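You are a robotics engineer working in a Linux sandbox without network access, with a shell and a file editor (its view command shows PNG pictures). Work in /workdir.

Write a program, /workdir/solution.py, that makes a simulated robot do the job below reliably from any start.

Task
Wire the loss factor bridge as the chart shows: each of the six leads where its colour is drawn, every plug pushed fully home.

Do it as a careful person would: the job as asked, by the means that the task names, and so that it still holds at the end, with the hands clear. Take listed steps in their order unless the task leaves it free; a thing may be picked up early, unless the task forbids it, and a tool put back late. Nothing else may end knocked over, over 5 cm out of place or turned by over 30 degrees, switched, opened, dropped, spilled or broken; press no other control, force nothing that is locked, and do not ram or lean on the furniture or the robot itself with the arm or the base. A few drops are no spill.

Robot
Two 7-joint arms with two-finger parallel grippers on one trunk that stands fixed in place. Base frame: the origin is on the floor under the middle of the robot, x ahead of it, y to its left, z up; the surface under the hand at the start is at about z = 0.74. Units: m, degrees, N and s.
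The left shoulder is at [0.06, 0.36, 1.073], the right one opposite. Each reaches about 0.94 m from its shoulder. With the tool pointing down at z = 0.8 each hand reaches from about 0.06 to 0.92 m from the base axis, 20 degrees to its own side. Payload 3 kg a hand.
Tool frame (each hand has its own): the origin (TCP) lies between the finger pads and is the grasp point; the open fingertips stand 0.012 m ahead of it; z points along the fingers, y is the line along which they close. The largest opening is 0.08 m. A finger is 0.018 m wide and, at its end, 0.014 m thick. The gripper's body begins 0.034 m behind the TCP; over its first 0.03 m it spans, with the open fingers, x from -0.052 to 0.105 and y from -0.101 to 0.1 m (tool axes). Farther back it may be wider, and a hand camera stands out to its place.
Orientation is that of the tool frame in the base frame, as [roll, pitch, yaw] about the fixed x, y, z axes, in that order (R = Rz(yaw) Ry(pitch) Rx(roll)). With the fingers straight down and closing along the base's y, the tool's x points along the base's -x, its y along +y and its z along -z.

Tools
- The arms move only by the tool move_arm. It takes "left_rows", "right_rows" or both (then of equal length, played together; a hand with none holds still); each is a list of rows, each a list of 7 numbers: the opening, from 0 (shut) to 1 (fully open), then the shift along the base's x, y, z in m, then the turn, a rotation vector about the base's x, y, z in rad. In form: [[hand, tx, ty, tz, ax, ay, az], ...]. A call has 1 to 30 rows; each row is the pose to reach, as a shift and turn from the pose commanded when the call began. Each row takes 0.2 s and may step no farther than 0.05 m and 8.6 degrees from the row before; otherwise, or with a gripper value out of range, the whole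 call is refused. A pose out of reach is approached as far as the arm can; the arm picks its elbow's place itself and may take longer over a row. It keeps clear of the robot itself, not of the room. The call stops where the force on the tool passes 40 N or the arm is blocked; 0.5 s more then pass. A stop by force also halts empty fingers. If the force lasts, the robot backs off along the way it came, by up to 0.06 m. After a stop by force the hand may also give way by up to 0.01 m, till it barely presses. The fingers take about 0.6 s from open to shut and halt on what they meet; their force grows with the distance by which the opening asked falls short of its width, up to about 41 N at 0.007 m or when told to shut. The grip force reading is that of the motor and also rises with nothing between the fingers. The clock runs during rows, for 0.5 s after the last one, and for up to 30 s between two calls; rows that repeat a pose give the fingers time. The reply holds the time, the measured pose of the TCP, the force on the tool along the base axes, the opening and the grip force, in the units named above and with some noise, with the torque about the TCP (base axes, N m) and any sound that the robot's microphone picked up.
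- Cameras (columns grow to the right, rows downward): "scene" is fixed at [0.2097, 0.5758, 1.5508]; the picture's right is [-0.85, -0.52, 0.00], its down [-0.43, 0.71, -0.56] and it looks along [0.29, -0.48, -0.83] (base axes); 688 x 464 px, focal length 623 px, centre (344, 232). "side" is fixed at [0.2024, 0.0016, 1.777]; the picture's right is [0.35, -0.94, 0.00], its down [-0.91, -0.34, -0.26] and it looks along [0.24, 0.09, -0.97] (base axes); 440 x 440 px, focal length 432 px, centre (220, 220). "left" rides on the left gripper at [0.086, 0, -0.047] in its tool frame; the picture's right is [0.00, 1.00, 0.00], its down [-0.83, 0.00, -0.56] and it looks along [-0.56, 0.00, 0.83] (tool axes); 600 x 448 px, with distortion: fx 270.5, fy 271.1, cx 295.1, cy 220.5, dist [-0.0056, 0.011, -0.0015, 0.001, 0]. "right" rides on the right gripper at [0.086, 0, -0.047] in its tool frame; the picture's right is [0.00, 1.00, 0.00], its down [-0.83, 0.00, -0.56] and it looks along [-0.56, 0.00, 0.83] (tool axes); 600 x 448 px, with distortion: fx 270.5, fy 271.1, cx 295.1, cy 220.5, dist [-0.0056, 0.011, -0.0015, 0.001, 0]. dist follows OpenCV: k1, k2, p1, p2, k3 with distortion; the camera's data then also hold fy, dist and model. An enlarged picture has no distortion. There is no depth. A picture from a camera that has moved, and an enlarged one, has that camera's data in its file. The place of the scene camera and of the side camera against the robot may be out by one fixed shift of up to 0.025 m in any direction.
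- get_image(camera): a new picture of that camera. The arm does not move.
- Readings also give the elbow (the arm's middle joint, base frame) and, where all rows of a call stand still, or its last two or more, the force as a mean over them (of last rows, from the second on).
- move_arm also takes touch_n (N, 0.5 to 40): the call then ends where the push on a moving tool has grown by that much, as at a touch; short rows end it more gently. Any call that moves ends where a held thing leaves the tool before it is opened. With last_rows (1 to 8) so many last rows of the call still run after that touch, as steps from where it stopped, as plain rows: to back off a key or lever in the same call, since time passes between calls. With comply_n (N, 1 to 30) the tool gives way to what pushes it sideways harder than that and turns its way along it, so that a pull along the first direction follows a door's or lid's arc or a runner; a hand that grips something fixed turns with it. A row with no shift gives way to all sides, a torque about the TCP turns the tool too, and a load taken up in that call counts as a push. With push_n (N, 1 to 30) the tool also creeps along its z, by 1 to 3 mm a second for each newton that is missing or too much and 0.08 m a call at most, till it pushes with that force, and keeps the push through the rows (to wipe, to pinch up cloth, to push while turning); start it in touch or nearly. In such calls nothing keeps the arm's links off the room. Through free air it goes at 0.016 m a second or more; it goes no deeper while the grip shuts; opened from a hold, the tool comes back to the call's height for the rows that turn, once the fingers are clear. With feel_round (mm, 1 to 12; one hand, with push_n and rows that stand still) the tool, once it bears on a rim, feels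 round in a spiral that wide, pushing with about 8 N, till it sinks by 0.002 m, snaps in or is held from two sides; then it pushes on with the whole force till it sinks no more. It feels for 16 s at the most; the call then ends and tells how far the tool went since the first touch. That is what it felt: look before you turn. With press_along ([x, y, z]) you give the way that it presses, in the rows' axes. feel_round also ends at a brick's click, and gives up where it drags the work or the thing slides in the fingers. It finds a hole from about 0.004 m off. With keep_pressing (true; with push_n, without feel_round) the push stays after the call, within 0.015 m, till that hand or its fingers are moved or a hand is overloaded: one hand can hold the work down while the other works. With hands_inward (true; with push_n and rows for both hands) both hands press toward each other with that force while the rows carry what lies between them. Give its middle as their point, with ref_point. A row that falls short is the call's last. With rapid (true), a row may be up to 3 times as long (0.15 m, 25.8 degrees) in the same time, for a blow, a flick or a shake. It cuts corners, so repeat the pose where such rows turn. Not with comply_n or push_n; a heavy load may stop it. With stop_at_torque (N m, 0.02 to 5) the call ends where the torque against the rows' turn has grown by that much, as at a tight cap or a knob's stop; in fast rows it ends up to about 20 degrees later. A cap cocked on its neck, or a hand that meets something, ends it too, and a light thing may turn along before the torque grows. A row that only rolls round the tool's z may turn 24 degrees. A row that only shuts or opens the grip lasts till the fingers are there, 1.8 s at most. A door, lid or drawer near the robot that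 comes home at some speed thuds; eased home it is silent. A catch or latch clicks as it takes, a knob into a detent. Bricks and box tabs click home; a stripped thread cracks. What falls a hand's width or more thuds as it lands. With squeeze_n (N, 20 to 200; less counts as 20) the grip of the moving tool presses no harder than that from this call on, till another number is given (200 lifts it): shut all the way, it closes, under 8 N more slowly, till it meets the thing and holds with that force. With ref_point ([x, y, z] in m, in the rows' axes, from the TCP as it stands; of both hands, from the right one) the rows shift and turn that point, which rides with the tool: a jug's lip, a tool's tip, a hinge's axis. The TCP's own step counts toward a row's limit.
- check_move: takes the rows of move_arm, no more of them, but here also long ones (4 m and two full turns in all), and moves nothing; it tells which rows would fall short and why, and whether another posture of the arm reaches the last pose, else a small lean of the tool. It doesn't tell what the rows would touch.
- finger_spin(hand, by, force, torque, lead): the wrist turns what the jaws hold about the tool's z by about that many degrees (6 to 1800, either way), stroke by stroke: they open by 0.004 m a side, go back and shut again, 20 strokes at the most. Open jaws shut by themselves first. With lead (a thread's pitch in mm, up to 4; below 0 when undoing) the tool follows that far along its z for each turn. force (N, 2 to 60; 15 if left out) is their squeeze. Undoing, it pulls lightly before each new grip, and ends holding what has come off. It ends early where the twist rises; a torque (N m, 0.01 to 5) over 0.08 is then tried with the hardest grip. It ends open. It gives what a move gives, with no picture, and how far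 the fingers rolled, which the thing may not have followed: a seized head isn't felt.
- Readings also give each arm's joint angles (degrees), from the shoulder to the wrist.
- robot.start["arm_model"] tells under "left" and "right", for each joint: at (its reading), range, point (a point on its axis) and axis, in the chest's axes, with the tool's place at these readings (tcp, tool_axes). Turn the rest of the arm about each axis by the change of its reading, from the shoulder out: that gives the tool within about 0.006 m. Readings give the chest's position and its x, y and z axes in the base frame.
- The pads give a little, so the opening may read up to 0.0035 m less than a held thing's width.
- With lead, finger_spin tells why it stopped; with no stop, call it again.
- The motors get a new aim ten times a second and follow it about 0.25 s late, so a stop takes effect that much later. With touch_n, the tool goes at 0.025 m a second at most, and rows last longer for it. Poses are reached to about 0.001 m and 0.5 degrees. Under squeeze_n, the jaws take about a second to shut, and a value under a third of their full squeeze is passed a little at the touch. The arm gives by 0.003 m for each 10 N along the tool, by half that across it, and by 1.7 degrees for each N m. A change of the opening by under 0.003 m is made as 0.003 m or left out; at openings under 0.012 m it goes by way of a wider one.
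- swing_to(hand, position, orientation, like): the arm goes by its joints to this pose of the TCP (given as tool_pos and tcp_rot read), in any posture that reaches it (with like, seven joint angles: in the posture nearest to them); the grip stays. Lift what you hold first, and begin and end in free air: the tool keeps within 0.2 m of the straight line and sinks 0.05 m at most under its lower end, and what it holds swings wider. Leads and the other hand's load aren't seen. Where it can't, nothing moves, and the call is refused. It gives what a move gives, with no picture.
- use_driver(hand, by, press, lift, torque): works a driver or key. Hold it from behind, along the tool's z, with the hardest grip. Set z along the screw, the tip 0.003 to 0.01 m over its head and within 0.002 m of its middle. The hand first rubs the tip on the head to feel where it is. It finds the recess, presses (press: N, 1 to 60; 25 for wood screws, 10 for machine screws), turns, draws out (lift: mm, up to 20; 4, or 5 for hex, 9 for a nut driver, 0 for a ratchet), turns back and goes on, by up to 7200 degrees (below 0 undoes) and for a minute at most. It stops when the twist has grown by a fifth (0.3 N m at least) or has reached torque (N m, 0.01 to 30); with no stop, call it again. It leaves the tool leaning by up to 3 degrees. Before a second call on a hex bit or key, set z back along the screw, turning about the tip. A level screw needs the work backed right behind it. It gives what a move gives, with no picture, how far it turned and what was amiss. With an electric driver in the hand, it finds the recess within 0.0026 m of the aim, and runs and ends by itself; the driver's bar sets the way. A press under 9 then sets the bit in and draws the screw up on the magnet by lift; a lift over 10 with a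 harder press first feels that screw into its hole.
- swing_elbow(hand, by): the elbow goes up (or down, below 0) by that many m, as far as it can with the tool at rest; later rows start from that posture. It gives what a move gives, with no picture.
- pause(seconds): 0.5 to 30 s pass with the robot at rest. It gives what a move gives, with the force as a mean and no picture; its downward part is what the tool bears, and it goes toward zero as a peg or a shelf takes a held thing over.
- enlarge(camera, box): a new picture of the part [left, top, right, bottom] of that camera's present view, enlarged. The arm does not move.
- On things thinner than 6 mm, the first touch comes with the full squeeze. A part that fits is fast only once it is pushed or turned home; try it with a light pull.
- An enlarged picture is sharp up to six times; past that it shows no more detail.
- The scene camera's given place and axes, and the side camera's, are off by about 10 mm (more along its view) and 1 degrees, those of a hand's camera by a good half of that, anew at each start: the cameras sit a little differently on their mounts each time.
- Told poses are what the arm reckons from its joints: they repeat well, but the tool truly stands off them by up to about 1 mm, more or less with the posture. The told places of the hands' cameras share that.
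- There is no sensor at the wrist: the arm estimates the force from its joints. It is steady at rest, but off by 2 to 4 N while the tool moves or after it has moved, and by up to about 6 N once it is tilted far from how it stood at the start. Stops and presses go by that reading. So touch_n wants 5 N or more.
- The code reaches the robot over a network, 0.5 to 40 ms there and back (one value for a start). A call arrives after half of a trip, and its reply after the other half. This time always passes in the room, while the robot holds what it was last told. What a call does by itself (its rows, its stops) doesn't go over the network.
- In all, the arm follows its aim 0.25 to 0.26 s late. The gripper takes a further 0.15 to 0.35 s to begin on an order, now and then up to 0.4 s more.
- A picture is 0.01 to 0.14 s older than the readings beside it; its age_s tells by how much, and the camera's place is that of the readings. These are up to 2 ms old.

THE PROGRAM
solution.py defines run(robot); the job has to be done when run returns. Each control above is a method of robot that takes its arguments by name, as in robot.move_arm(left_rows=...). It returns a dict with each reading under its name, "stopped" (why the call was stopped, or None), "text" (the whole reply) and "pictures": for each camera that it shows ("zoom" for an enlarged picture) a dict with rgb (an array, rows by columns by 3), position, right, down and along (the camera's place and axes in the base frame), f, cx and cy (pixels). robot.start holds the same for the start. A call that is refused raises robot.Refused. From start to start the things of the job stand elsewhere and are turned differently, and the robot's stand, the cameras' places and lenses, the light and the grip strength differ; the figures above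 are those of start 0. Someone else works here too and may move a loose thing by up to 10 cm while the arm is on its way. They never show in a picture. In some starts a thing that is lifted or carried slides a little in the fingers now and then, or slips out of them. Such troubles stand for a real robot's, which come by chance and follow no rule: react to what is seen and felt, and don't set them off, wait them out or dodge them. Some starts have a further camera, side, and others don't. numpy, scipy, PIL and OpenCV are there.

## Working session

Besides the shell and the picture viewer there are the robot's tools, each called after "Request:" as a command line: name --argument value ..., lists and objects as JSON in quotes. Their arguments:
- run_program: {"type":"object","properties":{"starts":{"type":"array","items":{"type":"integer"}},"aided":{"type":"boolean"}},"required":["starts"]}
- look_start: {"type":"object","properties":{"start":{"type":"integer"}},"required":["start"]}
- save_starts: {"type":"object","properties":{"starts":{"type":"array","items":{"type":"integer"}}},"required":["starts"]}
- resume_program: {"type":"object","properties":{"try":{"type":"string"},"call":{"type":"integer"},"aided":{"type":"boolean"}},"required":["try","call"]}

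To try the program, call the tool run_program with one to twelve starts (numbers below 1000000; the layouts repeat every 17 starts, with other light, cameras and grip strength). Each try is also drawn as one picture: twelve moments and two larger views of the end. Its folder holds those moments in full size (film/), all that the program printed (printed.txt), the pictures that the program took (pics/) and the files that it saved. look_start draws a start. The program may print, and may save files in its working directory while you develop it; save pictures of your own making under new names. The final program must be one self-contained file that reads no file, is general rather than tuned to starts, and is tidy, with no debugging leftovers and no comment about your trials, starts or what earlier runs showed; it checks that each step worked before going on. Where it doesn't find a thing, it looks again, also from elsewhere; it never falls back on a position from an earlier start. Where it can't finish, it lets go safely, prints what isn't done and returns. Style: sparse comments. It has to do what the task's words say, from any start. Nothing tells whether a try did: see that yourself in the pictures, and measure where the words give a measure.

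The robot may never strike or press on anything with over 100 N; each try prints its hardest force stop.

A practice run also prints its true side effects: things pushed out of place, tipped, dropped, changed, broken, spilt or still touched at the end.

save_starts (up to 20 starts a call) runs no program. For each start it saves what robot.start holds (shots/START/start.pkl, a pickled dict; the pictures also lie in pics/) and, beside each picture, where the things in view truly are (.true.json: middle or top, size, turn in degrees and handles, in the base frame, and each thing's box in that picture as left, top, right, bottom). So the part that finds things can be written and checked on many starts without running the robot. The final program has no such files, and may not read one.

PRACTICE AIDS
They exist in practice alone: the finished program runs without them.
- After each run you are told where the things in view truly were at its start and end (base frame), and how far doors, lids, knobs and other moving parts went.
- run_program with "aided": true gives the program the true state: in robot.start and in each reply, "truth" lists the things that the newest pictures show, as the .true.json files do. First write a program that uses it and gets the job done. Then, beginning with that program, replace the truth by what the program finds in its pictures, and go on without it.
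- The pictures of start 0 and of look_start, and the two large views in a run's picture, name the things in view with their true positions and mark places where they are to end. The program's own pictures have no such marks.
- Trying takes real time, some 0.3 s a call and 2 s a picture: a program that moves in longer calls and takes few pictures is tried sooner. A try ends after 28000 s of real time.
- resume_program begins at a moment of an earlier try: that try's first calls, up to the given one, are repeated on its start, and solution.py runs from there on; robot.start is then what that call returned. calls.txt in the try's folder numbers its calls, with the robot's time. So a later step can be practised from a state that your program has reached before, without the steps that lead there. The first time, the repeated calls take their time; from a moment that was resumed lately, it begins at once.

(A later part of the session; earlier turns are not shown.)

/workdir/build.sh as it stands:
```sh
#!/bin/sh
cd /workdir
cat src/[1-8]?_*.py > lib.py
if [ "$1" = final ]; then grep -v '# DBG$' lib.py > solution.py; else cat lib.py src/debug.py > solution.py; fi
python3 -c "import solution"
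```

View /workdir/runs/025_start77/film.png

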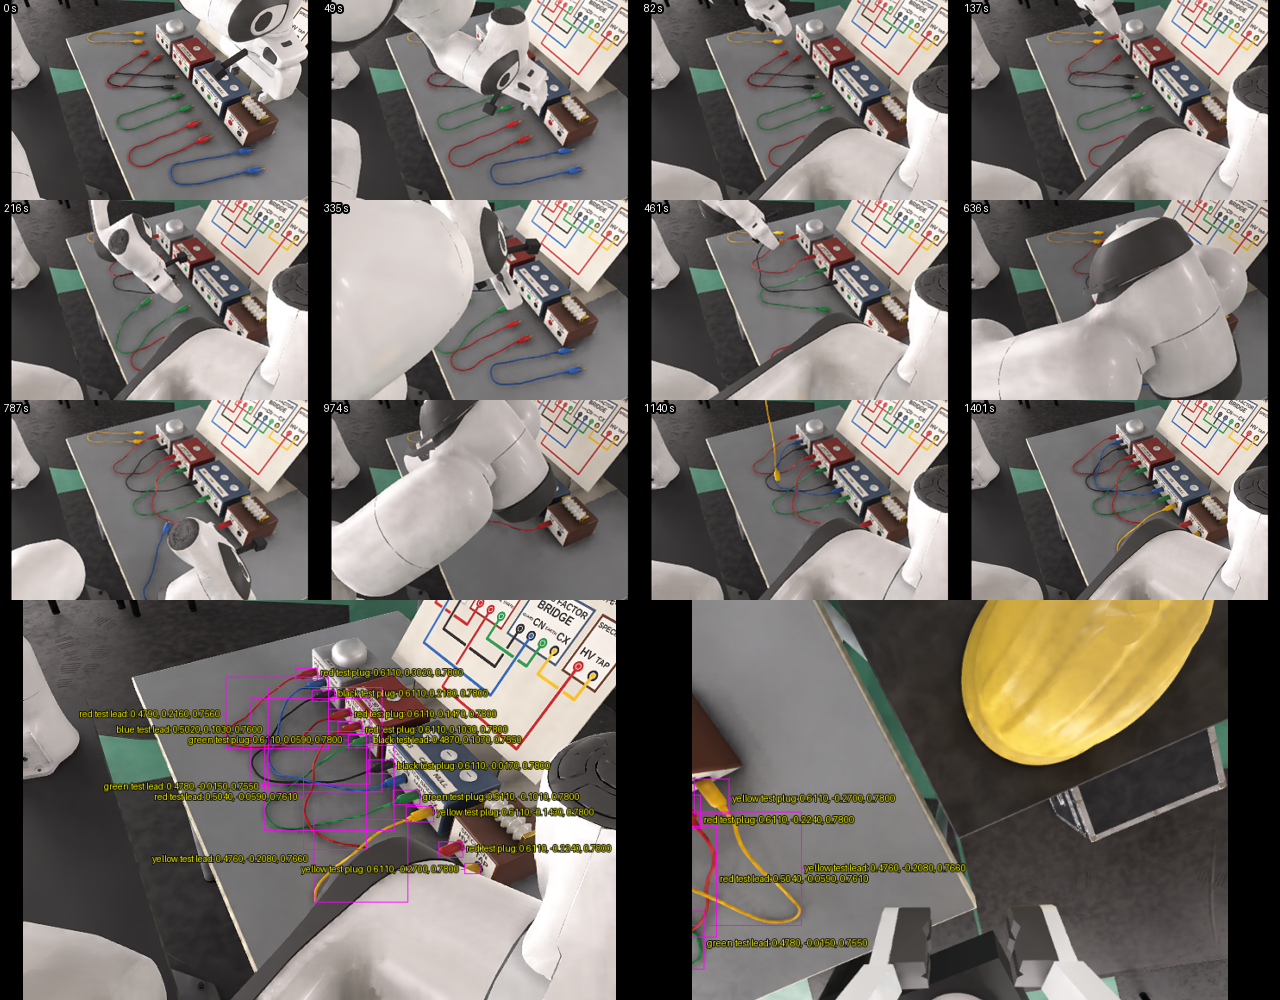

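```bash
cd /workdir && ./build.sh final && grep -n "dbg\|DBG\|open(\|pickle\|imwrite\|truth\|traceback" solution.py; python3 tidy.py; python3 -m pyflakes solution.py 2>&1 | head; grep -n "print(" solution.py; cp solution.py final_v1.py; cat src/30_plugs.py src/40_table.py | grep -v '# DBG$'
```

```text
never read: []
unused in pose_for {'side'}
1705 lines
['# The sockets from left to right: capacitor 0-2, source 3-5, bridge 6-9, specimen 10-11.', "# Views of the sockets for the calibration: the hand's yaw, tilt and roll, the distance and the lift in the picture.", "# A fitted plug, the shares of its body's and pin's rim that agree with the picture, and how closely they do.", 'sag = np.clip(self.position[2] - LYING_Z, 0, 0.005)  # a plug that rests on a cable sinks with it', "# Where along the row the far leads' plugs wait, clear of the other leads: the outer plug first.", 'plug.score = min(plug.score, UNSURE)  # a plug that is seen again gets a new entry']
python3.13: No module named pyflakes
1686:                print(trouble)
1696:        print(trouble)
1704:    print("All six leads are wired." if done else f"Not done: {', '.join(loose) or 'the last inspection'}.")


def lathe(profile, sides):
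    """Corners of a prism-like body along x, from (x, half width across flats) in mm; it lies on a flat."""
    turn = (np.arange(sides) + 0.5) * 2 * np.pi / sides
    rim = np.stack([np.cos(turn), np.sin(turn)], 1) / np.cos(np.pi / sides)
    return np.array([[x, *(half * corner)] for x, half in profile for corner in rim]) / 1000


def block(xs, ys, zs):
    return np.array(list(itertools.product(xs, ys, zs)), float)


PLUG_RADIUS, PIN_TIP, PIN_LENGTH, PLUG_TAIL = 0.00785, 0.030, 0.014, -0.029
PLUG_BODY = lathe([(16, 6.75), (14.7, 7.85), (-14.8, 7.85), (-20, 5.5)], 8)
PLUG_PIN = lathe([(16, 1.92), (27.5, 1.92), (29, 1.55), (30, 0.7)], 16)
PLUG_SLEEVE = lathe([(-20, 4.3), (-29, 3.0)], 16)

# A fitted plug, the shares of its body's and pin's rim that agree with the picture, and how closely they do.
Fit = collections.namedtuple("Fit", "plug body pin closeness")


class Plug:
    """A plug: its colour, its middle, the direction of its pin, how surely it was seen and its roll off a flat."""

    def __init__(self, colour, middle, axis, score=1.5, roll=0.0):
        self.colour, self.middle, self.axis = colour, np.array(middle, float), unit(axis)
        self.score, self.roll = score, roll
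        self.yaw = yaw_of(self.axis)
        self.pitch = float(np.degrees(np.arcsin(self.axis[2])))
        self.across = heading(self.yaw + 90)

    def along(self, distance):
        return self.middle + distance * self.axis

    def distance(self, other):
        return float(np.linalg.norm((self.middle - other.middle)[:2]))

    def overlaps(self, other):
        steps = (-0.014, -0.007, 0, 0.007, 0.012)
        mine, theirs = (plug.middle[:2] + np.outer(steps, plug.axis[:2]) for plug in (self, other))
        return np.linalg.norm(mine[:, None] - theirs, axis=2).min() < 0.011

    def world(self, points):
        side = np.cos(self.roll) * self.across + np.sin(self.roll) * np.cross(self.axis, self.across)
        return self.middle + points @ np.stack([self.axis, side, np.cross(self.axis, side)])

    def moved(self, along, across=0.0, up=0.0, yaw=0.0, pitch=0.0, roll=0.0):
        middle, pitch = self.along(along) + across * self.across + up * UP, np.radians(self.pitch) + pitch
        axis = np.cos(pitch) * heading(self.yaw + np.degrees(yaw)) + np.sin(pitch) * UP
        return Plug(self.colour, middle, axis, roll=self.roll + roll)


def colour_layers(rgb, grey):
    """For each lead colour but black how surely each pixel shows it, from 0 to 1; gold pins count as yellow."""
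    rgb = (rgb * (grey.mean() / np.maximum(grey, 1))).astype(np.float32)
    hue = cv2.cvtColor(rgb / 255, cv2.COLOR_RGB2HSV)[..., 0]
    chroma = np.ptp(rgb, axis=2)
    vivid = np.clip((chroma / np.maximum(rgb.max(2), 0.6 * grey.mean()) - 0.2) / 0.2, 0, 1)
    bands = {"red": (hue > 330) | (hue < 18), "yellow": (hue >= 18) & (hue < 75),
             "green": (hue >= 90) & (hue < 180), "blue": (hue >= 190) & (hue < 260)}
    return {colour: band * vivid * np.clip(chroma / (1 + cv2.dilate(chroma * band, disc(3))) / 0.3 - 1.1, 0, 1)
            for colour, band in bands.items()}, vivid


def shadow_of(view, bodies, shape):
    """The pixels that convex bodies cover."""
    mask = np.zeros(shape[:2], np.uint8)
    for corners in bodies:
        corners = corners[view.depth(corners) > 0.005]
        if len(corners) > 2:
            cv2.fillConvexPoly(mask, cv2.convexHull(np.clip(view.project(corners), -9e3, 9e3).astype(np.int32)), 1)
    return mask


def outline(view, plug, hidden):
    """Points of the plug's outline in its own frame, with their outward directions in the picture."""
    parts = (PLUG_BODY, PLUG_PIN, PLUG_SLEEVE)
    flat = [view.project(plug.world(part)).astype(np.float32) for part in parts]
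    hulls = [cv2.convexHull(uv, returnPoints=False)[:, 0] for uv in flat]
    scale = view.focal[0] / view.depth(plug.middle)
    points, normals, pins = [], [], []
    for n, (part, uv, hull) in enumerate(zip(parts, flat, hulls)):
        others = [flat[m][hulls[m]] for m in range(3) if m != n and (n != 1 or m != 0)]
        ends = list(zip(hull, np.roll(hull, -1)))
        lengths = np.cumsum([0] + [np.linalg.norm(uv[b] - uv[a]) for a, b in ends])
        for at in np.arange(0, lengths[-1], 0.0005 * scale):
            k = np.searchsorted(lengths, at, "right") - 1
            (a, b), share = ends[k], (at - lengths[k]) / (lengths[k + 1] - lengths[k])
            point, pixel = part[a] + share * (part[b] - part[a]), uv[a] + share * (uv[b] - uv[a])
            normal = unit([uv[b][1] - uv[a][1], uv[a][0] - uv[b][0]])
            col, line = np.round(pixel + 0.0005 * scale * normal).astype(int)
            if (not (3 < col < hidden.shape[1] - 4 and 3 < line < hidden.shape[0] - 4) or hidden[line, col]
                    or (n == 1 and point[0] < 0.019) or (n == 2 and point[0] < PLUG_TAIL + 0.001)
                    or any(cv2.pointPolygonTest(o, tuple(map(float, pixel)), True) > -0.0004 * scale for o in others)):
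                continue
            points.append(point)
            normals.append(normal)
            pins.append(n == 1)
    return np.array(points), np.array(normals), np.array(pins)


def edge_images(view, colour):
    """Two pictures that fall off sharply at the rim of the plug's body and of its pin."""
    rgb = cv2.GaussianBlur(view.rgb.astype(np.float32), (0, 0), 0.7)
    r, g, b = np.moveaxis(rgb / np.maximum(np.median(rgb.mean(2)), 30), 2, 0)
    gold = (r + g) / 2 - b - np.abs(r - 1.25 * g) / 2
    body = {"red": r - g, "green": g - r, "blue": b - r, "yellow": gold, "black": -(r + g + b) / 3}[colour]
    return body, gold


def edges_near(images, pixels, normals, pins, reach):
    """The offset in pixels of the sharpest outward fall along each normal, and its strength."""
    ticks = np.arange(-reach - 1.5, reach + 1.6, 0.25)
    lines = (pixels[:, None] + ticks[None, :, None] * normals[:, None]).astype(np.float32)
    body, pin = (cv2.remap(image, lines[..., 0], lines[..., 1], cv2.INTER_CUBIC, borderMode=cv2.BORDER_REPLICATE)
                 for image in images)
    profile = np.where(pins[:, None], pin, body)
    fall = ndimage.gaussian_filter1d(profile[:, :-8] - profile[:, 8:], 1.5, axis=1)
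    ticks = ticks[4:-4]
    best = np.clip((fall * (1 - 0.4 * np.abs(ticks) / (reach + 1))).argmax(1), 1, len(ticks) - 2)
    before, peak, after = (fall[np.arange(len(best)), best + k] for k in (-1, 0, 1))
    nudge = np.clip(0.5 * (before - after) / np.minimum(before - 2 * peak + after, -1e-6), -2, 2)
    return ticks[best] + 0.25 * nudge, peak


def fit_plug(view, guess, spread, covers=(), reaches=(0.003, 0.0015, 0.0007, 0.0004)):
    """Fits the plug's outline to a close view.

    spread is how far the guess may be off: along, across and up in m, in yaw and pitch in radians.
    """
    images, hidden = edge_images(view, guess.colour), shadow_of(view, covers, view.rgb.shape)
    scale = view.focal[0] / view.depth(guess.middle)
    change, spread = np.zeros(5), np.array(spread)
    for reach in np.repeat(reaches, 2):
        plug = guess.moved(*change)
        points, normals, pins = outline(view, plug, hidden)
        if len(points) < 20:
            return Fit(guess, 0.0, 0.0, 0.0)
        pixels = view.project(plug.world(points))
        offsets, strengths = edges_near(images, pixels, normals, pins, max(reach * scale, 2.0))
        found = pixels + offsets[:, None] * normals
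        weights = np.clip((strengths - 0.02) / 0.08, 0, 1)
        noise = max(reach / 4, 0.4 / scale)

        def misses(x):
            return ((view.project(guess.moved(*x).world(points)) - found) * normals).sum(1) / scale

        def residuals(x):
            scaled = misses(x) / noise
            return np.r_[0.5 * weights * np.sign(scaled) * np.sqrt(np.log1p(scaled ** 2)), x / spread]

        change = least_squares(residuals, change, x_scale=spread, max_nfev=12).x
    agree = (np.abs(misses(change)) < max(0.00025, 0.8 / scale)) & (weights > 0.3)
    closeness = np.mean((weights > 0.3) / (1 + (misses(change) / 0.0001) ** 2))
    return Fit(guess.moved(*change), agree[~pins].mean(), agree[pins].sum() / max(pins.sum(), 1), closeness)


def closest(fits):
    return max(fits, key=lambda fit: fit.closeness)


def fit_pitch(view, plug, covers):
    """Fits a lying plug again from several pitches, as a view from above hardly tells them apart."""
    return closest(fit_plug(view, plug.moved(0, pitch=pitch), (0.002, 0.002, 0.0007, 0.05, 0.15), covers)
                   for pitch in (-0.12, 0, 0.12)).plug


COLOURS = ("red", "green", "blue", "yellow", "black")
UNSEEN, BARE = -2, -1
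CELL = 0.001
LYING_Z = TABLE_Z + PLUG_RADIUS
TABLE_AHEAD, TABLE_LEFT = (-0.35, 0.13), (-0.51, 0.495)
WINDOW = 128
SURE, UNSURE = 1.05, 0.8
PLUG_PLAN = block(np.arange(-0.026, 0.019, 0.004), (-0.009, -0.003, 0.003, 0.009), (0,))


def plug_stencils():
    """For 72 directions the spectra of a plug's body, of the strip round it and of its pin, in table cells."""
    ticks = np.fft.fftfreq(WINDOW, 1 / WINDOW)
    ahead, left = np.meshgrid(ticks, ticks, indexing="ij")
    stencils = []
    for turn in np.radians(np.arange(0, 360, 5)):
        s = ahead * np.cos(turn) + left * np.sin(turn)
        t = np.abs(left * np.cos(turn) - ahead * np.sin(turn))
        body = (s < 15) & (s > -19) & (t < np.minimum(7.2, 15 + 0.55 * s))
        rim = ((s < 15) & (s > -19) & (t > 9.5) & (t < 12.5)) | ((s > 19) & (s < 28) & (t > 4) & (t < 9))
        rim |= (s < -24) & (s > -31) & (t > 6) & (t < 10)
        pin, beyond = (s > 19) & (s < 29) & (t < 1.7), (s > 32.5) & (s < 39) & (t < 2.5)
        sleeve = (s < -20) & (s > -35) & (t < 2.5)
        body, rim, pin, beyond, sleeve = (m / m.sum() for m in (body, rim, pin, beyond, sleeve))
        stencils.append((body, 0.25 * sleeve - 0.7 * rim, 0.4 * pin - 0.25 * beyond))
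    return np.fft.rfft2(np.array(stencils))


def darkness(rgb, grey):
    """How much darker than the table round it each cell is, from 0 to 1; shadows beside darker things are left out."""
    bright = rgb.mean(2, dtype=np.float32)
    nearest = ndimage.distance_transform_edt(~grey[::4, ::4], return_distances=False, return_indices=True)
    ground = ndimage.percentile_filter(bright[::4, ::4][tuple(nearest)], 65, size=(9, 13))
    ground = cv2.resize(cv2.GaussianBlur(ground, (0, 0), 1), bright.shape[::-1])
    dark = np.maximum(1 - bright / np.maximum(ground, 1), 0)
    return dark * np.clip(dark / (cv2.dilate(dark * grey, disc(5)) + 0.01) / 0.2 - 2.0, 0, 1)


def thick_parts(layer):
    return cv2.morphologyEx(layer, cv2.MORPH_OPEN, disc(4))


class Table:
    """A map from above of what lies on the table in front of the instruments, and the loose plugs on it."""

    def __init__(self, row):
        self.row = row
        ahead = np.arange(TABLE_AHEAD[1], TABLE_AHEAD[0], -CELL)
        left = np.arange(TABLE_LEFT[1], TABLE_LEFT[0], -CELL)
        self.grid = (row.place(0, 0, LYING_Z) + ahead[:, None, None] * row.inward
                     + left[None, :, None] * row.leftward)
        self.kind = np.full(self.grid.shape[:2], UNSEEN, np.int8)
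        self.go_stale()
        self.plugs = []
        self.stencils = plug_stencils()

    def cell(self, points):
        ahead, left = self.row.local(points)
        lines, cols = np.round((TABLE_AHEAD[1] - ahead) / CELL), np.round((TABLE_LEFT[1] - left) / CELL)
        return (np.clip(lines, 0, self.kind.shape[0] - 1).astype(int),
                np.clip(cols, 0, self.kind.shape[1] - 1).astype(int))

    def kinds(self, points):
        return self.kind[self.cell(points)]

    def cover(self, plug, start, end):
        """The length of another lead's cable that lies on a stretch of the plug."""
        steps = np.arange(-0.027, 0.0145, CELL)
        steps = steps[(steps >= start) & (steps <= end)]
        aside = np.arange(-0.005, 0.0051, CELL)
        kinds = self.kinds(plug.middle + steps[:, None, None] * plug.axis + aside[:, None] * plug.across)
        on_plug = np.abs(aside) < 0.0025 + 0.5 * np.maximum(steps[:, None] + 0.021, 0)
        return CELL * np.sum((on_plug & (kinds >= 0) & (kinds != COLOURS.index(plug.colour))).sum(1) >= 2)

    def trace(self, plug):
        """Points of the plug's cable, 5 mm apart, as far as the map shows it."""
        points, yaw, turns = [np.r_[plug.along(PLUG_TAIL)[:2], LYING_Z]], plug.yaw + 180, np.arange(-30, 31, 3)
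        ray = block(np.arange(0.002, 0.021, 0.002), (-CELL, 0, CELL), (0,))
        while len(points) < 48:
            kinds = np.array([self.kinds(Plug(None, points[-1], heading(yaw + turn)).world(ray)) for turn in turns])
            own = np.mean(kinds == COLOURS.index(plug.colour), 1)
            best = np.argmax(own + 0.3 * np.mean((kinds != BARE) & (kinds < 4), 1) * (own < 1) - 0.004 * np.abs(turns))
            if own[best] < 0.2:
                break
            yaw += turns[best]
            points.append(points[-1] + 0.005 * heading(yaw))
        return np.array(points)

    def lying_over(self, plug):
        """Cell by cell along the plug's cable, the kind of another lead that lies over it, or BARE."""
        course = self.trace(plug)
        steps = np.repeat(np.diff(course, axis=0), 5, axis=0) / 5
        strips = (course[0] + steps.cumsum(0))[:, None] + np.arange(-2, 3)[:, None] * np.cross(UP, steps)[:, None]
        kinds = np.sort(self.kinds(strips))
        return np.where(np.sum((kinds >= 0) & (kinds != COLOURS.index(plug.colour)), 1) >= 4, kinds[:, 2], BARE)

    def crossings(self, plug):
        """The distances behind the plug's tail at which another lead lies over its cable."""
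        return CELL * np.flatnonzero(self.lying_over(plug) != BARE)

    def free_run(self, plug):
        """How far behind the plug its cable lies open before it passes under another."""
        return 0.0 if self.cover(plug, -1, -0.015) > 0.002 else min(self.crossings(plug), default=np.inf)

    def without(self, plug):
        """The map as it would be without the plug and the first stretch of its cable."""
        course = np.stack(self.cell(np.vstack([plug.along(PIN_TIP), self.trace(plug)]))[::-1], 1)
        gone = cv2.polylines(np.zeros(self.kind.shape, np.uint8), [course.astype(np.int32)], False, 1, 22)
        return np.where((gone > 0) & (self.kind == COLOURS.index(plug.colour)), BARE, self.kind)

    def go_stale(self):
        self.fresh, self.searches, self.refuted = np.zeros(self.kind.shape, bool), 0, []

    def forget(self, plug):
        self.plugs = [other for other in self.plugs if other is not plug]

    def is_fresh(self, points):
        return self.fresh[self.cell(points)]

    def update(self, view, covers):
        """Takes in a view; covers are convex bodies that hide the table. Gives the plugs that it shows."""
        height = view.position[2] - LYING_Z
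        aside = np.linalg.norm(self.grid[..., :2] - view.position[:2], axis=2)
        lines, cols = np.nonzero(aside < 0.8 * height)
        if len(lines) < 400:
            return []
        part = np.s_[lines.min():lines.max() + 1, cols.min():cols.max() + 1]
        grid = self.grid[part]
        in_frame = view.sees(grid) & (aside[part] < 0.8 * height)
        seen = in_frame & (view.sample(grid, shadow_of(view, covers, view.rgb.shape)) == 0)
        if seen.sum() < 400:
            return []
        rgb = view.sample(grid, cv2.GaussianBlur(view.rgb, (0, 0), 0.35 * max(CELL * view.focal[0] / height, 1)))
        layers, vivid = colour_layers(rgb, np.median(rgb[seen], 0))
        dark = darkness(rgb, seen & (vivid < 0.2)) * (1 - vivid)
        layers["black"] = np.clip((dark - 0.2) / 0.22, 0, 1)
        stack = np.stack([layers[colour] * seen for colour in COLOURS]).astype(np.float32)
        self.kind[part][seen] = np.where((stack[:4].max(0) > 0.5) | (dark > 0.5), stack.argmax(0), BARE)[seen]
        shown = np.zeros(self.kind.shape, bool)
        shown[part] = seen
        self.fresh |= shown

        def is_shown(plug, share):
            return shown[self.cell(plug.world(PLUG_PLAN))].mean() >= share

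        kept = [plug for plug in self.plugs if not is_shown(plug, 0.95)]
        found = [plug for plug in self.find_plugs(stack, seen, grid) if is_shown(plug, 0.95)
                 or (is_shown(plug, 0.8) and all(old.score < plug.score for old in kept if plug.overlaps(old)))]
        self.plugs = found + [old for old in kept if not any(map(old.overlaps, found))]
        return found

    def find_plugs(self, stack, seen, grid):
        pad, reach = WINDOW // 2, 12
        stack = np.pad(stack, ((0, 0), (pad, pad), (pad, pad)))
        unseen = np.pad(~seen, pad, constant_values=True)
        gold = cv2.dilate(stack[COLOURS.index("yellow")], disc(1))
        candidates = []
        for colour, own in zip(COLOURS, stack):
            others = stack[:4].sum(0) - own * (colour != "black")
            hidden = np.maximum(others - cv2.dilate(thick_parts(others), disc(2)), unseen)
            filled = cv2.morphologyEx(own, cv2.MORPH_CLOSE, disc(3))
            body = np.minimum(thick_parts(np.maximum(filled, hidden)), np.maximum((own + 2 * filled) / 3, 0.5 * hidden))
            layers = np.stack([body, own, np.maximum(gold, 0.4 * hidden)])
            thick = cv2.blur(np.minimum(body, filled), (13, 13))
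            peaks = (thick > 0.45) & (thick >= cv2.dilate(thick, disc(9)))
            taken = np.zeros(own.shape, np.uint8)
            for line, col in np.argwhere(peaks[pad:-pad, pad:-pad]):
                if taken[line, col]:
                    continue
                cv2.circle(taken, (int(col), int(line)), 7, 1, -1)
                spectra = np.fft.rfft2(layers[:, line:line + WINDOW, col:col + WINDOW])
                scores = np.fft.irfft2(np.einsum("tkij,kij->tij", self.stencils, spectra))
                scores = scores[:, pad - reach:pad + reach + 1, pad - reach:pad + reach + 1]
                turn, down, right = np.unravel_index(scores.argmax(), scores.shape)
                off = CELL * ((down - reach) * self.row.inward + (right - reach) * self.row.leftward)
                candidates.append(Plug(colour, grid[line, col] - off, heading(self.row.yaw + 5 * turn), scores.max()))
        plugs = []
        for plug in sorted(candidates, key=lambda candidate: -candidate.score):
            if plug.score > UNSURE and not any(map(plug.overlaps, plugs + self.refuted)):
                plugs.append(plug)
        return plugs
```

Request:
run_program --starts '[1003,2024,3011,4015,5019,6006,7010,8014,9018,10022,11026,12013]'

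```text
start 1003: the program ran to its end; ended at 1166 s after 817 calls; force stops 0; side effects: none; picture: runs/026_start1003/film.png
truly, at the start (base frame, m): yellow test lead middle [0.393, 0.399, 0.743]; yellow test plug middle [0.536, 0.4, 0.748], turned -103.0 degrees; yellow test plug middle [0.521, 0.336, 0.748], turned -103.0 degrees; red test lead middle [0.433, 0.141, 0.743]; red test plug middle [0.549, 0.226, 0.748], turned -67.0 degrees; red test plug middle [0.575, 0.165, 0.748], turned -67.0 degrees; black test lead middle [0.371, 0.09, 0.744]; black test plug middle [0.512, 0.118, 0.748], turned -92.0 degrees; black test plug middle [0.51, 0.052, 0.748], turned -92.0 degrees; green test lead middle [0.371, -0.104, 0.743]; green test plug middle [0.498, -0.037, 0.748], turned -76.0 degrees; green test plug middle [0.514, -0.101, 0.748], turned -76.0 degrees; red test lead middle [0.407, -0.256, 0.743]; red test plug middle [0.523, -0.173, 0.748], turned -68.0 degrees; red test plug middle [0.548, -0.234, 0.748], turned -68.0 degrees; blue test lead middle [0.477, -0.404, 0.743]
truly, at the end (base frame, m): yellow test lead middle [0.476, -0.205, 0.758]; yellow test plug middle [0.611, -0.143, 0.78], turned -90.0 degrees; yellow test plug middle [0.611, -0.27, 0.78], turned -90.0 degrees; red test lead middle [0.479, 0.221, 0.755]; red test plug middle [0.611, 0.302, 0.78], turned -90.0 degrees; red test plug middle [0.611, 0.147, 0.78], turned -90.0 degrees; black test lead middle [0.486, 0.099, 0.755]; black test plug middle [0.611, 0.218, 0.78], turned -90.0 degrees; black test plug middle [0.611, -0.017, 0.78], turned -90.0 degrees; green test lead middle [0.478, -0.02, 0.755]; green test plug middle [0.611, 0.059, 0.78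], turned -90.0 degrees; green test plug middle [0.611, -0.101, 0.78], turned -90.0 degrees; red test lead middle [0.503, -0.059, 0.761]; red test plug middle [0.611, 0.103, 0.78], turned -89.0 degrees; red test plug middle [0.611, -0.224, 0.78], turned -91.0 degrees; blue test lead middle [0.501, 0.097, 0.761]
All six leads are wired.

start 2024: the program ran to its end; ended at 1152 s after 784 calls; force stops 0; side effects: none; picture: runs/026_start2024/film.png
truly, at the start (base frame, m): yellow test lead middle [0.529, 0.282, 0.743]; yellow test plug middle [0.672, 0.275, 0.748], turned -106.0 degrees; yellow test plug middle [0.653, 0.212, 0.748], turned -106.0 degrees; red test lead middle [0.497, 0.034, 0.743]; red test plug middle [0.617, 0.116, 0.748], turned -67.0 degrees; red test plug middle [0.638, 0.054, 0.748], turned -70.0 degrees; black test lead middle [0.448, -0.048, 0.744]; black test plug middle [0.591, -0.018, 0.748], turned -82.0 degrees; black test plug middle [0.584, -0.072, 0.748], turned -90.0 degrees; green test lead middle [0.52, -0.069, 0.743]; green test plug middle [0.661, -0.044, 0.748], turned -93.0 degrees; green test plug middle [0.658, -0.11, 0.748], turned -93.0 degrees; red test lead middle [0.532, -0.249, 0.743]; red test plug middle [0.67, -0.209, 0.748], turned -87.0 degrees; red test plug middle [0.673, -0.275, 0.748], turned -87.0 degrees; blue test lead middle [0.506, -0.439, 0.743]
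truly, at the end (base frame, m): yellow test lead middle [0.575, -0.308, 0.758]; yellow test plug middle [0.711, -0.243, 0.78], turned -90.0 degrees; yellow test plug middle [0.711, -0.37, 0.78], turned -90.0 degrees; red test lead middle [0.577, 0.126, 0.756]; red test plug middle [0.711, 0.202, 0.78], turned -90.0 degrees; red test plug middle [0.711, 0.047, 0.78], turned -90.0 degrees; black test lead middle [0.585, -0.002, 0.757]; black test plug middle [0.711, 0.118, 0.78], turned -90.0 degrees; black test plug middle [0.711, -0.117, 0.78], turned -90.0 degrees; green test lead middle [0.578, -0.117, 0.756]; green test plug middle [0.711, -0.041, 0.78], turned -90.0 degrees; green test plug middle [0.711, -0.201, 0.78], turned -90.0 degrees; red test lead middle [0.604, -0.161, 0.76]; red test plug middle [0.711, 0.003, 0.78], turned -90.0 degrees; red test plug middle [0.711, -0.324, 0.78], turned -90.0 degrees; blue test lead middle [0.601, -0.003, 0.761]
All six leads are wired.

start 3011: the program ran to its end; ended at 1321 s after 928 calls; force stops 0; side effects: none; picture: runs/026_start3011/film.png
truly, at the start (base frame, m): yellow test lead middle [0.324, 0.406, 0.743]; yellow test plug middle [0.467, 0.402, 0.748], turned -105.0 degrees; yellow test plug middle [0.45, 0.339, 0.748], turned -104.0 degrees; red test lead middle [0.447, 0.29, 0.743]; red test plug middle [0.584, 0.333, 0.748], turned -86.0 degrees; red test plug middle [0.589, 0.267, 0.748], turned -86.0 degrees; black test lead middle [0.402, 0.107, 0.743]; black test plug middle [0.522, 0.191, 0.748], turned -71.0 degrees; black test plug middle [0.54, 0.125, 0.748], turned -65.0 degrees; green test lead middle [0.432, 0.077, 0.744]; green test plug middle [0.576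, 0.082, 0.748], turned -101.0 degrees; green test plug middle [0.562, 0.016, 0.748], turned -104.0 degrees; red test lead middle [0.365, -0.162, 0.743]; red test plug middle [0.489, -0.091, 0.748], turned -73.0 degrees; red test plug middle [0.508, -0.154, 0.748], turned -73.0 degrees; blue test lead middle [0.332, -0.261, 0.743]
truly, at the end (base frame, m): yellow test lead middle [0.476, -0.154, 0.757]; yellow test plug middle [0.611, -0.093, 0.78], turned -90.0 degrees; yellow test plug middle [0.611, -0.22, 0.78], turned -90.0 degrees; red test lead middle [0.478, 0.272, 0.755]; red test plug middle [0.611, 0.352, 0.78], turned -90.0 degrees; red test plug middle [0.611, 0.197, 0.78], turned -90.0 degrees; black test lead middle [0.486, 0.148, 0.755]; black test plug middle [0.611, 0.268, 0.78], turned -90.0 degrees; black test plug middle [0.611, 0.033, 0.78], turned -90.0 degrees; green test lead middle [0.478, 0.027, 0.755]; green test plug middle [0.611, 0.109, 0.78], turned -90.0 degrees; green test plug middle [0.611, -0.051, 0.78], turned -90.0 degrees; red test lead middle [0.503, -0.008, 0.761]; red test plug middle [0.611, 0.153, 0.78], turned -90.0 degrees; red test plug middle [0.611, -0.174, 0.78], turned -91.0 degrees; blue test lead middle [0.501, 0.146, 0.761]
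All six leads are wired.

start 4015: the program ran to its end; ended at 1367 s after 956 calls; force stops 0; side effects: none; picture: runs/026_start4015/film.png
truly, at the start (base frame, m): yellow test lead middle [0.435, 0.385, 0.743]; yellow test plug middle [0.575, 0.415, 0.748], turned -91.0 degrees; yellow test plug middle [0.573, 0.349, 0.748], turned -91.0 degrees; red test lead middle [0.358, 0.298, 0.743]; red test plug middle [0.497, 0.262, 0.748], turned -118.0 degrees; red test plug middle [0.466, 0.204, 0.748], turned -118.0 degrees; black test lead middle [0.429, 0.118, 0.744]; black test plug middle [0.569, 0.155, 0.748], turned -87.0 degrees; black test plug middle [0.569, 0.093, 0.748], turned -89.0 degrees; green test lead middle [0.402, 0.049, 0.744]; green test plug middle [0.541, 0.033, 0.748], turned -107.0 degrees; green test plug middle [0.527, -0.025, 0.748], turned -107.0 degrees; red test lead middle [0.439, -0.092, 0.743]; red test plug middle [0.581, -0.111, 0.748], turned -111.0 degrees; red test plug middle [0.558, -0.173, 0.748], turned -111.0 degrees; blue test lead middle [0.35, -0.281, 0.743]
truly, at the end (base frame, m): yellow test lead middle [0.476, -0.158, 0.757]; yellow test plug middle [0.611, -0.093, 0.78], turned -89.0 degrees; yellow test plug middle [0.611, -0.22, 0.78], turned -90.0 degrees; red test lead middle [0.477, 0.275, 0.757]; red test plug middle [0.611, 0.352, 0.78], turned -90.0 degrees; red test plug middle [0.611, 0.197, 0.78], turned -90.0 degrees; black test lead middle [0.505, 0.121, 0.772]; black test plug middle [0.611, 0.268, 0.78], turned -90.0 degrees; black test plug middle [0.611, 0.033, 0.78], turned -90.0 degrees; green test lead middle [0.501, 0.047, 0.783]; green test plug middle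 [0.611, -0.051, 0.78], turned -91.0 degrees; green test plug middle [0.611, 0.109, 0.78], turned -90.0 degrees; red test lead middle [0.506, -0.016, 0.762]; red test plug middle [0.611, 0.153, 0.78], turned -90.0 degrees; red test plug middle [0.611, -0.174, 0.78], turned -90.0 degrees; blue test lead middle [0.5, 0.145, 0.766]
All six leads are wired.

start 5019: the program ran to its end; ended at 562 s after 500 calls; force stops 0; side effects: lf red1 lead is still touched; picture: runs/026_start5019/film.png
truly, at the start (base frame, m): yellow test lead middle [0.504, 0.42, 0.743]; yellow test plug middle [0.646, 0.438, 0.748], turned -96.0 degrees; yellow test plug middle [0.639, 0.373, 0.748], turned -96.0 degrees; red test lead middle [0.407, 0.169, 0.743]; red test plug middle [0.551, 0.191, 0.748], turned -94.0 degrees; red test plug middle [0.541, 0.124, 0.748], turned -89.0 degrees; black test lead middle [0.51, 0.148, 0.744]; black test plug middle [0.653, 0.14, 0.748], turned -106.0 degrees; black test plug middle [0.634, 0.077, 0.748], turned -99.0 degrees; green test lead middle [0.474, -0.021, 0.744]; green test plug middle [0.618, 0.021, 0.748], turned -86.0 degrees; green test plug middle [0.607, -0.035, 0.748], turned -78.0 degrees; red test lead middle [0.525, -0.107, 0.744]; red test plug middle [0.672, -0.1, 0.748], turned -99.0 degrees; red test plug middle [0.652, -0.163, 0.748], turned -92.0 degrees; blue test lead middle [0.425, -0.154, 0.743]
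truly, at the end (base frame, m): yellow test lead middle [0.448, 0.429, 0.743]; yellow test plug middle [0.587, 0.491, 0.748], turned -75.0 degrees; yellow test plug middle [0.583, 0.412, 0.748], turned -85.0 degrees; red test lead middle [0.501, 0.318, 0.784]; red test plug middle [0.711, 0.352, 0.78], turned -90.0 degrees; red test plug middle [0.509, 0.21, 0.753], turned -114.0 degrees; black test lead middle [0.531, 0.266, 0.752]; black test plug middle [0.626, 0.156, 0.748], turned -157.0 degrees; black test plug middle [0.554, 0.127, 0.748], turned -147.0 degrees; green test lead middle [0.474, -0.021, 0.744]; green test plug middle [0.618, 0.021, 0.748], turned -86.0 degrees; green test plug middle [0.607, -0.035, 0.748], turned -78.0 degrees; red test lead middle [0.525, -0.106, 0.744]; red test plug middle [0.672, -0.1, 0.748], turned -99.0 degrees; red test plug middle [0.652, -0.163, 0.748], turned -92.0 degrees; blue test lead middle [0.447, -0.265, 0.743]
 through: out of reach
the left arm did not get through: out of reach
the left arm did not get through: out of reach
the left arm did not get through: out of reach
the left arm did not get through: out of reach
the left arm did not get through: out of reach
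the left arm did not get through: out of reach
the left arm did not get through: out of reach
the left arm did not get through: out of reach
the left arm did not get through: out of reach
the left arm did not get through: out of reach
the left arm did not get through: out of reach
the left arm did not get through: out of reach
the left arm did not get through: out of reach
the left arm did not get through: out of reach
the left arm did not get through: out of reach
the left arm did not get through: out of reach
the left arm did not get through: out of reach
the left arm did not get through: out of reach
the left arm did not get through: out of reach
the left arm did not get through: out of reach
the left arm did not get through: out of reach
the left arm did not get through: out of reach
the left arm did not get through: out of reach
the left arm did not get through: out of reach
the left arm did not get through: out of reach
the left arm did not get through: out of reach
the left arm did not get through: out of reach
the left arm did not get through: out of reach
the left arm did not get through: out of reach
the left arm did not get through: out of reach
the left arm did not get through: out of reach
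the left arm did not get through: out of reach
the left arm did not get through: out of reach
the left arm did not get through: out of reach
the left arm did not get through: out of reach
the left arm did not get through: out of reach
the left arm did not get through: out of reach
the left arm did not get through: out of reach
the left arm did not get through: out of reach
the left arm did not get through: out of reach
the left arm did not get through: out of reach
the left arm did not get through: out of reach
the left arm did not get through: out of reach
the left arm did not get through: out of reach
the left arm did not get through: out of reach
the left arm did not get through: out of reach
Not done: the blue plug of socket 2, the black plug of socket 3, the red plug of socket 4, the red plug of socket 5, the green plug of socket 6, the black plug of socket 7, the blue plug of socket 8, the green plug of socket 9, the yellow plug of socket 10, the red plug of socket 11, the yellow plug of socket 12.

start 6006: the program ran to its end; ended at 1227 s after 866 calls; force stops 0; side effects: none; picture: runs/026_start6006/film.png
truly, at the start (base frame, m): yellow test lead middle [0.403, 0.393, 0.743]; yellow test plug middle [0.546, 0.399, 0.748], turned -101.0 degrees; yellow test plug middle [0.533, 0.335, 0.748], turned -101.0 degrees; red test lead middle [0.496, 0.256, 0.743]; red test plug middle [0.637, 0.281, 0.748], turned -93.0 degrees; red test plug middle [0.634, 0.215, 0.748], turned -93.0 degrees; black test lead middle [0.41, 0.097, 0.743]; black test plug middle [0.545, 0.145, 0.748], turned -84.0 degrees; black test plug middle [0.553, 0.08, 0.748], turned -84.0 degrees; green test lead middle [0.42, -0.023, 0.743]; green test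 plug middle [0.555, 0.025, 0.748], turned -84.0 degrees; green test plug middle [0.562, -0.04, 0.748], turned -84.0 degrees; red test lead middle [0.418, -0.185, 0.743]; red test plug middle [0.53, -0.096, 0.748], turned -64.0 degrees; red test plug middle [0.558, -0.155, 0.748], turned -66.0 degrees; blue test lead middle [0.565, -0.252, 0.743]
truly, at the end (base frame, m): yellow test lead middle [0.525, -0.159, 0.758]; yellow test plug middle [0.661, -0.093, 0.78], turned -90.0 degrees; yellow test plug middle [0.661, -0.22, 0.78], turned -90.0 degrees; red test lead middle [0.527, 0.276, 0.756]; red test plug middle [0.661, 0.352, 0.78], turned -90.0 degrees; red test plug middle [0.661, 0.197, 0.78], turned -90.0 degrees; black test lead middle [0.535, 0.149, 0.757]; black test plug middle [0.661, 0.268, 0.78], turned -90.0 degrees; black test plug middle [0.661, 0.033, 0.78], turned -90.0 degrees; green test lead middle [0.528, 0.032, 0.755]; green test plug middle [0.661, 0.109, 0.78], turned -90.0 degrees; green test plug middle [0.661, -0.051, 0.78], turned -90.0 degrees; red test lead middle [0.553, -0.009, 0.761]; red test plug middle [0.661, 0.153, 0.78], turned -90.0 degrees; red test plug middle [0.661, -0.174, 0.78], turned -90.0 degrees; blue test lead middle [0.551, 0.147, 0.762]
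All six leads are wired.

start 7010: the program ran to its end; ended at 1272 s after 905 calls; force stops 1, the hardest at 40 N; side effects: none; picture: runs/026_start7010/film.png
truly, at the start (base frame, m): yellow test lead middle [0.328, 0.258, 0.743]; yellow test plug middle [0.471, 0.256, 0.748], turned -104.0 degrees; yellow test plug middle [0.455, 0.193, 0.748], turned -103.0 degrees; red test lead middle [0.396, 0.159, 0.743]; red test plug middle [0.539, 0.168, 0.748], turned -99.0 degrees; red test plug middle [0.528, 0.103, 0.748], turned -100.0 degrees; black test lead middle [0.438, -0.052, 0.743]; black test plug middle [0.552, 0.034, 0.748], turned -66.0 degrees; black test plug middle [0.579, -0.026, 0.748], turned -66.0 degrees; green test lead middle [0.406, -0.202, 0.744]; green test plug middle [0.537, -0.143, 0.748], turned -79.0 degrees; green test plug middle [0.548, -0.206, 0.748], turned -80.0 degrees; red test lead middle [0.385, -0.263, 0.744]; red test plug middle [0.527, -0.252, 0.748], turned -98.0 degrees; red test plug middle [0.519, -0.318, 0.748], turned -99.0 degrees; blue test lead middle [0.411, -0.389, 0.743]
truly, at the end (base frame, m): yellow test lead middle [0.475, -0.308, 0.758]; yellow test plug middle [0.611, -0.243, 0.78], turned -90.0 degrees; yellow test plug middle [0.611, -0.37, 0.78], turned -90.0 degrees; red test lead middle [0.477, 0.128, 0.756]; red test plug middle [0.611, 0.202, 0.78], turned -90.0 degrees; red test plug middle [0.611, 0.047, 0.78], turned -90.0 degrees; black test lead middle [0.489, 0.0, 0.753]; black test plug middle [0.611, 0.118, 0.78], turned -90.0 degrees; black test plug middle [0.611, -0.117, 0.78], turned -90.0 degrees; green test lead middle [0.509, -0.093, 0.761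]; green test plug middle [0.611, -0.041, 0.78], turned -90.0 degrees; green test plug middle [0.611, -0.201, 0.78], turned -90.0 degrees; red test lead middle [0.507, -0.158, 0.764]; red test plug middle [0.611, 0.003, 0.78], turned -89.0 degrees; red test plug middle [0.611, -0.324, 0.78], turned -90.0 degrees; blue test lead middle [0.501, -0.004, 0.763]
the red lead was not gripped well
All six leads are wired.

start 8014: the program ran to its end; ended at 1222 s after 848 calls; force stops 0; side effects: none; picture: runs/026_start8014/film.png
truly, at the start (base frame, m): yellow test lead middle [0.477, 0.39, 0.743]; yellow test plug middle [0.616, 0.424, 0.748], turned -90.0 degrees; yellow test plug middle [0.616, 0.358, 0.748], turned -90.0 degrees; red test lead middle [0.441, 0.17, 0.745]; red test plug middle [0.544, 0.271, 0.748], turned -55.0 degrees; red test plug middle [0.579, 0.208, 0.748], turned -64.0 degrees; black test lead middle [0.463, 0.107, 0.743]; black test plug middle [0.616, 0.146, 0.748], turned -78.0 degrees; black test plug middle [0.584, 0.079, 0.748], turned -78.0 degrees; green test lead middle [0.49, 0.009, 0.743]; green test plug middle [0.631, 0.027, 0.748], turned -88.0 degrees; green test plug middle [0.626, -0.038, 0.748], turned -97.0 degrees; red test lead middle [0.454, -0.145, 0.743]; red test plug middle [0.595, -0.119, 0.748], turned -93.0 degrees; red test plug middle [0.592, -0.185, 0.748], turned -93.0 degrees; blue test lead middle [0.554, -0.298, 0.743]
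truly, at the end (base frame, m): yellow test lead middle [0.525, -0.158, 0.758]; yellow test plug middle [0.661, -0.093, 0.78], turned -90.0 degrees; yellow test plug middle [0.661, -0.22, 0.78], turned -90.0 degrees; red test lead middle [0.527, 0.276, 0.756]; red test plug middle [0.661, 0.352, 0.78], turned -90.0 degrees; red test plug middle [0.661, 0.197, 0.78], turned -90.0 degrees; black test lead middle [0.535, 0.15, 0.757]; black test plug middle [0.661, 0.268, 0.78], turned -90.0 degrees; black test plug middle [0.661, 0.033, 0.78], turned -90.0 degrees; green test lead middle [0.528, 0.029, 0.755]; green test plug middle [0.661, 0.109, 0.78], turned -90.0 degrees; green test plug middle [0.661, -0.051, 0.78], turned -90.0 degrees; red test lead middle [0.553, -0.008, 0.761]; red test plug middle [0.661, 0.153, 0.78], turned -90.0 degrees; red test plug middle [0.661, -0.174, 0.78], turned -91.0 degrees; blue test lead middle [0.551, 0.148, 0.762]
All six leads are wired.

start 9018: the program ran to its end; ended at 1195 s after 812 calls; force stops 0; side effects: none; picture: runs/026_start9018/film.png
truly, at the start (base frame, m): yellow test lead middle [0.467, 0.498, 0.743]; yellow test plug middle [0.608, 0.476, 0.748], turned -112.0 degrees; yellow test plug middle [0.583, 0.415, 0.748], turned -112.0 degrees; red test lead middle [0.487, 0.354, 0.743]; red test plug middle [0.63, 0.349, 0.748], turned -105.0 degrees; red test plug middle [0.613, 0.286, 0.748], turned -105.0 degrees; black test lead middle [0.467, 0.205, 0.743]; black test plug middle [0.609, 0.225, 0.748], turned -95.0 degrees; black test plug middle [0.603, 0.159, 0.748], turned -95.0 degrees; green test lead middle [0.483, 0.092, 0.743]; green test plug middle [0.626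, 0.094, 0.748], turned -102.0 degrees; green test plug middle [0.613, 0.03, 0.748], turned -102.0 degrees; red test lead middle [0.527, -0.074, 0.743]; red test plug middle [0.669, -0.058, 0.748], turned -97.0 degrees; red test plug middle [0.662, -0.124, 0.748], turned -97.0 degrees; blue test lead middle [0.592, -0.281, 0.743]
truly, at the end (base frame, m): yellow test lead middle [0.575, -0.109, 0.758]; yellow test plug middle [0.711, -0.043, 0.78], turned -90.0 degrees; yellow test plug middle [0.711, -0.17, 0.78], turned -90.0 degrees; red test lead middle [0.577, 0.326, 0.756]; red test plug middle [0.711, 0.402, 0.78], turned -90.0 degrees; red test plug middle [0.711, 0.247, 0.78], turned -90.0 degrees; black test lead middle [0.585, 0.2, 0.757]; black test plug middle [0.711, 0.318, 0.78], turned -90.0 degrees; black test plug middle [0.711, 0.083, 0.78], turned -90.0 degrees; green test lead middle [0.578, 0.079, 0.755]; green test plug middle [0.711, 0.159, 0.78], turned -90.0 degrees; green test plug middle [0.711, -0.001, 0.78], turned -90.0 degrees; red test lead middle [0.603, 0.041, 0.761]; red test plug middle [0.711, 0.203, 0.78], turned -90.0 degrees; red test plug middle [0.711, -0.124, 0.78], turned -91.0 degrees; blue test lead middle [0.602, 0.196, 0.762]
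All six leads are wired.

start 10022: the program ran to its end; ended at 1469 s after 1027 calls; force stops 0; side effects: none; picture: runs/026_start10022/film.png
truly, at the start (base frame, m): yellow test lead middle [0.447, 0.439, 0.743]; yellow test plug middle [0.585, 0.401, 0.748], turned -119.0 degrees; yellow test plug middle [0.553, 0.343, 0.748], turned -119.0 degrees; red test lead middle [0.436, 0.174, 0.745]; red test plug middle [0.544, 0.257, 0.748], turned -71.0 degrees; red test plug middle [0.582, 0.204, 0.748], turned -66.0 degrees; black test lead middle [0.441, 0.125, 0.744]; black test plug middle [0.577, 0.077, 0.748], turned -120.0 degrees; black test plug middle [0.545, 0.029, 0.748], turned -118.0 degrees; green test lead middle [0.413, -0.053, 0.743]; green test plug middle [0.553, -0.022, 0.748], turned -91.0 degrees; green test plug middle [0.552, -0.088, 0.748], turned -91.0 degrees; red test lead middle [0.4, -0.191, 0.743]; red test plug middle [0.539, -0.158, 0.748], turned -90.0 degrees; red test plug middle [0.539, -0.224, 0.748], turned -90.0 degrees; blue test lead middle [0.484, -0.312, 0.743]
truly, at the end (base frame, m): yellow test lead middle [0.476, -0.203, 0.757]; yellow test plug middle [0.611, -0.143, 0.78], turned -91.0 degrees; yellow test plug middle [0.611, -0.27, 0.78], turned -90.0 degrees; red test lead middle [0.482, 0.206, 0.755]; red test plug middle [0.611, 0.302, 0.78], turned -90.0 degrees; red test plug middle [0.611, 0.147, 0.78], turned -90.0 degrees; black test lead middle [0.488, 0.107, 0.754]; black test plug middle [0.611, 0.218, 0.78], turned -90.0 degrees; black test plug middle [0.611, -0.017, 0.78], turned -90.0 degrees; green test lead middle [0.478, -0.017, 0.755]; green test plug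 middle [0.611, 0.059, 0.78], turned -90.0 degrees; green test plug middle [0.611, -0.101, 0.78], turned -90.0 degrees; red test lead middle [0.504, -0.059, 0.761]; red test plug middle [0.611, 0.103, 0.78], turned -90.0 degrees; red test plug middle [0.611, -0.224, 0.78], turned -90.0 degrees; blue test lead middle [0.501, 0.101, 0.761]
All six leads are wired.

start 11026: the program ran to its end; ended at 1394 s after 960 calls; force stops 0; side effects: none; picture: runs/026_start11026/film.png
truly, at the start (base frame, m): yellow test lead middle [0.38, 0.196, 0.743]; yellow test plug middle [0.504, 0.268, 0.748], turned -73.0 degrees; yellow test plug middle [0.522, 0.204, 0.748], turned -72.0 degrees; red test lead middle [0.486, 0.215, 0.744]; red test plug middle [0.628, 0.215, 0.748], turned -104.0 degrees; red test plug middle [0.614, 0.15, 0.748], turned -104.0 degrees; black test lead middle [0.351, -0.026, 0.743]; black test plug middle [0.468, 0.032, 0.75], turned 126.0 degrees; black test plug middle [0.492, -0.021, 0.748], turned 86.0 degrees; green test lead middle [0.504, 0.064, 0.743]; green test plug middle [0.638, 0.015, 0.748], turned -123.0 degrees; green test plug middle [0.602, -0.04, 0.748], turned -123.0 degrees; red test lead middle [0.425, -0.149, 0.743]; red test plug middle [0.568, -0.158, 0.748], turned -106.0 degrees; red test plug middle [0.549, -0.221, 0.748], turned -106.0 degrees; blue test lead middle [0.52, -0.39, 0.743]
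truly, at the end (base frame, m): yellow test lead middle [0.528, -0.216, 0.755]; yellow test plug middle [0.661, -0.143, 0.78], turned -90.0 degrees; yellow test plug middle [0.661, -0.27, 0.78], turned -90.0 degrees; red test lead middle [0.527, 0.227, 0.756]; red test plug middle [0.661, 0.302, 0.78], turned -90.0 degrees; red test plug middle [0.661, 0.147, 0.78], turned -90.0 degrees; black test lead middle [0.562, 0.101, 0.763]; black test plug middle [0.661, 0.218, 0.78], turned 90.0 degrees; black test plug middle [0.661, -0.017, 0.78], turned 90.0 degrees; green test lead middle [0.528, -0.022, 0.755]; green test plug middle [0.661, 0.059, 0.78], turned -90.0 degrees; green test plug middle [0.661, -0.101, 0.78], turned -90.0 degrees; red test lead middle [0.553, -0.058, 0.761]; red test plug middle [0.661, 0.103, 0.78], turned -90.0 degrees; red test plug middle [0.661, -0.224, 0.78], turned -90.0 degrees; blue test lead middle [0.552, 0.096, 0.761]
the blue plug has slid too far in the fingers
All six leads are wired.

start 12013: the program ran to its end; ended at 1159 s after 795 calls; force stops 0; side effects: none; picture: runs/026_start12013/film.png
truly, at the start (base frame, m): yellow test lead middle [0.373, 0.375, 0.744]; yellow test plug middle [0.513, 0.408, 0.748], turned -90.0 degrees; yellow test plug middle [0.512, 0.341, 0.748], turned -90.0 degrees; red test lead middle [0.433, 0.315, 0.743]; red test plug middle [0.573, 0.285, 0.748], turned -115.0 degrees; red test plug middle [0.545, 0.225, 0.748], turned -115.0 degrees; black test lead middle [0.318, 0.038, 0.743]; black test plug middle [0.458, 0.065, 0.748], turned -92.0 degrees; black test plug middle [0.456, -0.001, 0.748], turned -92.0 degrees; green test lead middle [0.423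, -0.035, 0.744]; green test plug middle [0.558, 0.009, 0.748], turned -86.0 degrees; green test plug middle [0.563, -0.057, 0.748], turned -86.0 degrees; red test lead middle [0.427, -0.164, 0.743]; red test plug middle [0.566, -0.128, 0.748], turned -89.0 degrees; red test plug middle [0.567, -0.194, 0.748], turned -89.0 degrees; blue test lead middle [0.391, -0.264, 0.743]
truly, at the end (base frame, m): yellow test lead middle [0.476, -0.154, 0.757]; yellow test plug middle [0.611, -0.093, 0.78], turned -90.0 degrees; yellow test plug middle [0.611, -0.22, 0.78], turned -90.0 degrees; red test lead middle [0.478, 0.271, 0.755]; red test plug middle [0.611, 0.352, 0.78], turned -90.0 degrees; red test plug middle [0.611, 0.197, 0.779], turned -90.0 degrees; black test lead middle [0.486, 0.15, 0.756]; black test plug middle [0.611, 0.268, 0.78], turned -90.0 degrees; black test plug middle [0.611, 0.033, 0.78], turned -90.0 degrees; green test lead middle [0.48, 0.041, 0.755]; green test plug middle [0.611, 0.109, 0.78], turned -90.0 degrees; green test plug middle [0.611, -0.051, 0.78], turned -90.0 degrees; red test lead middle [0.504, -0.009, 0.76]; red test plug middle [0.611, 0.153, 0.78], turned -90.0 degrees; red test plug middle [0.611, -0.174, 0.78], turned -91.0 degrees; blue test lead middle [0.501, 0.147, 0.762]
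All six leads are wired.
```

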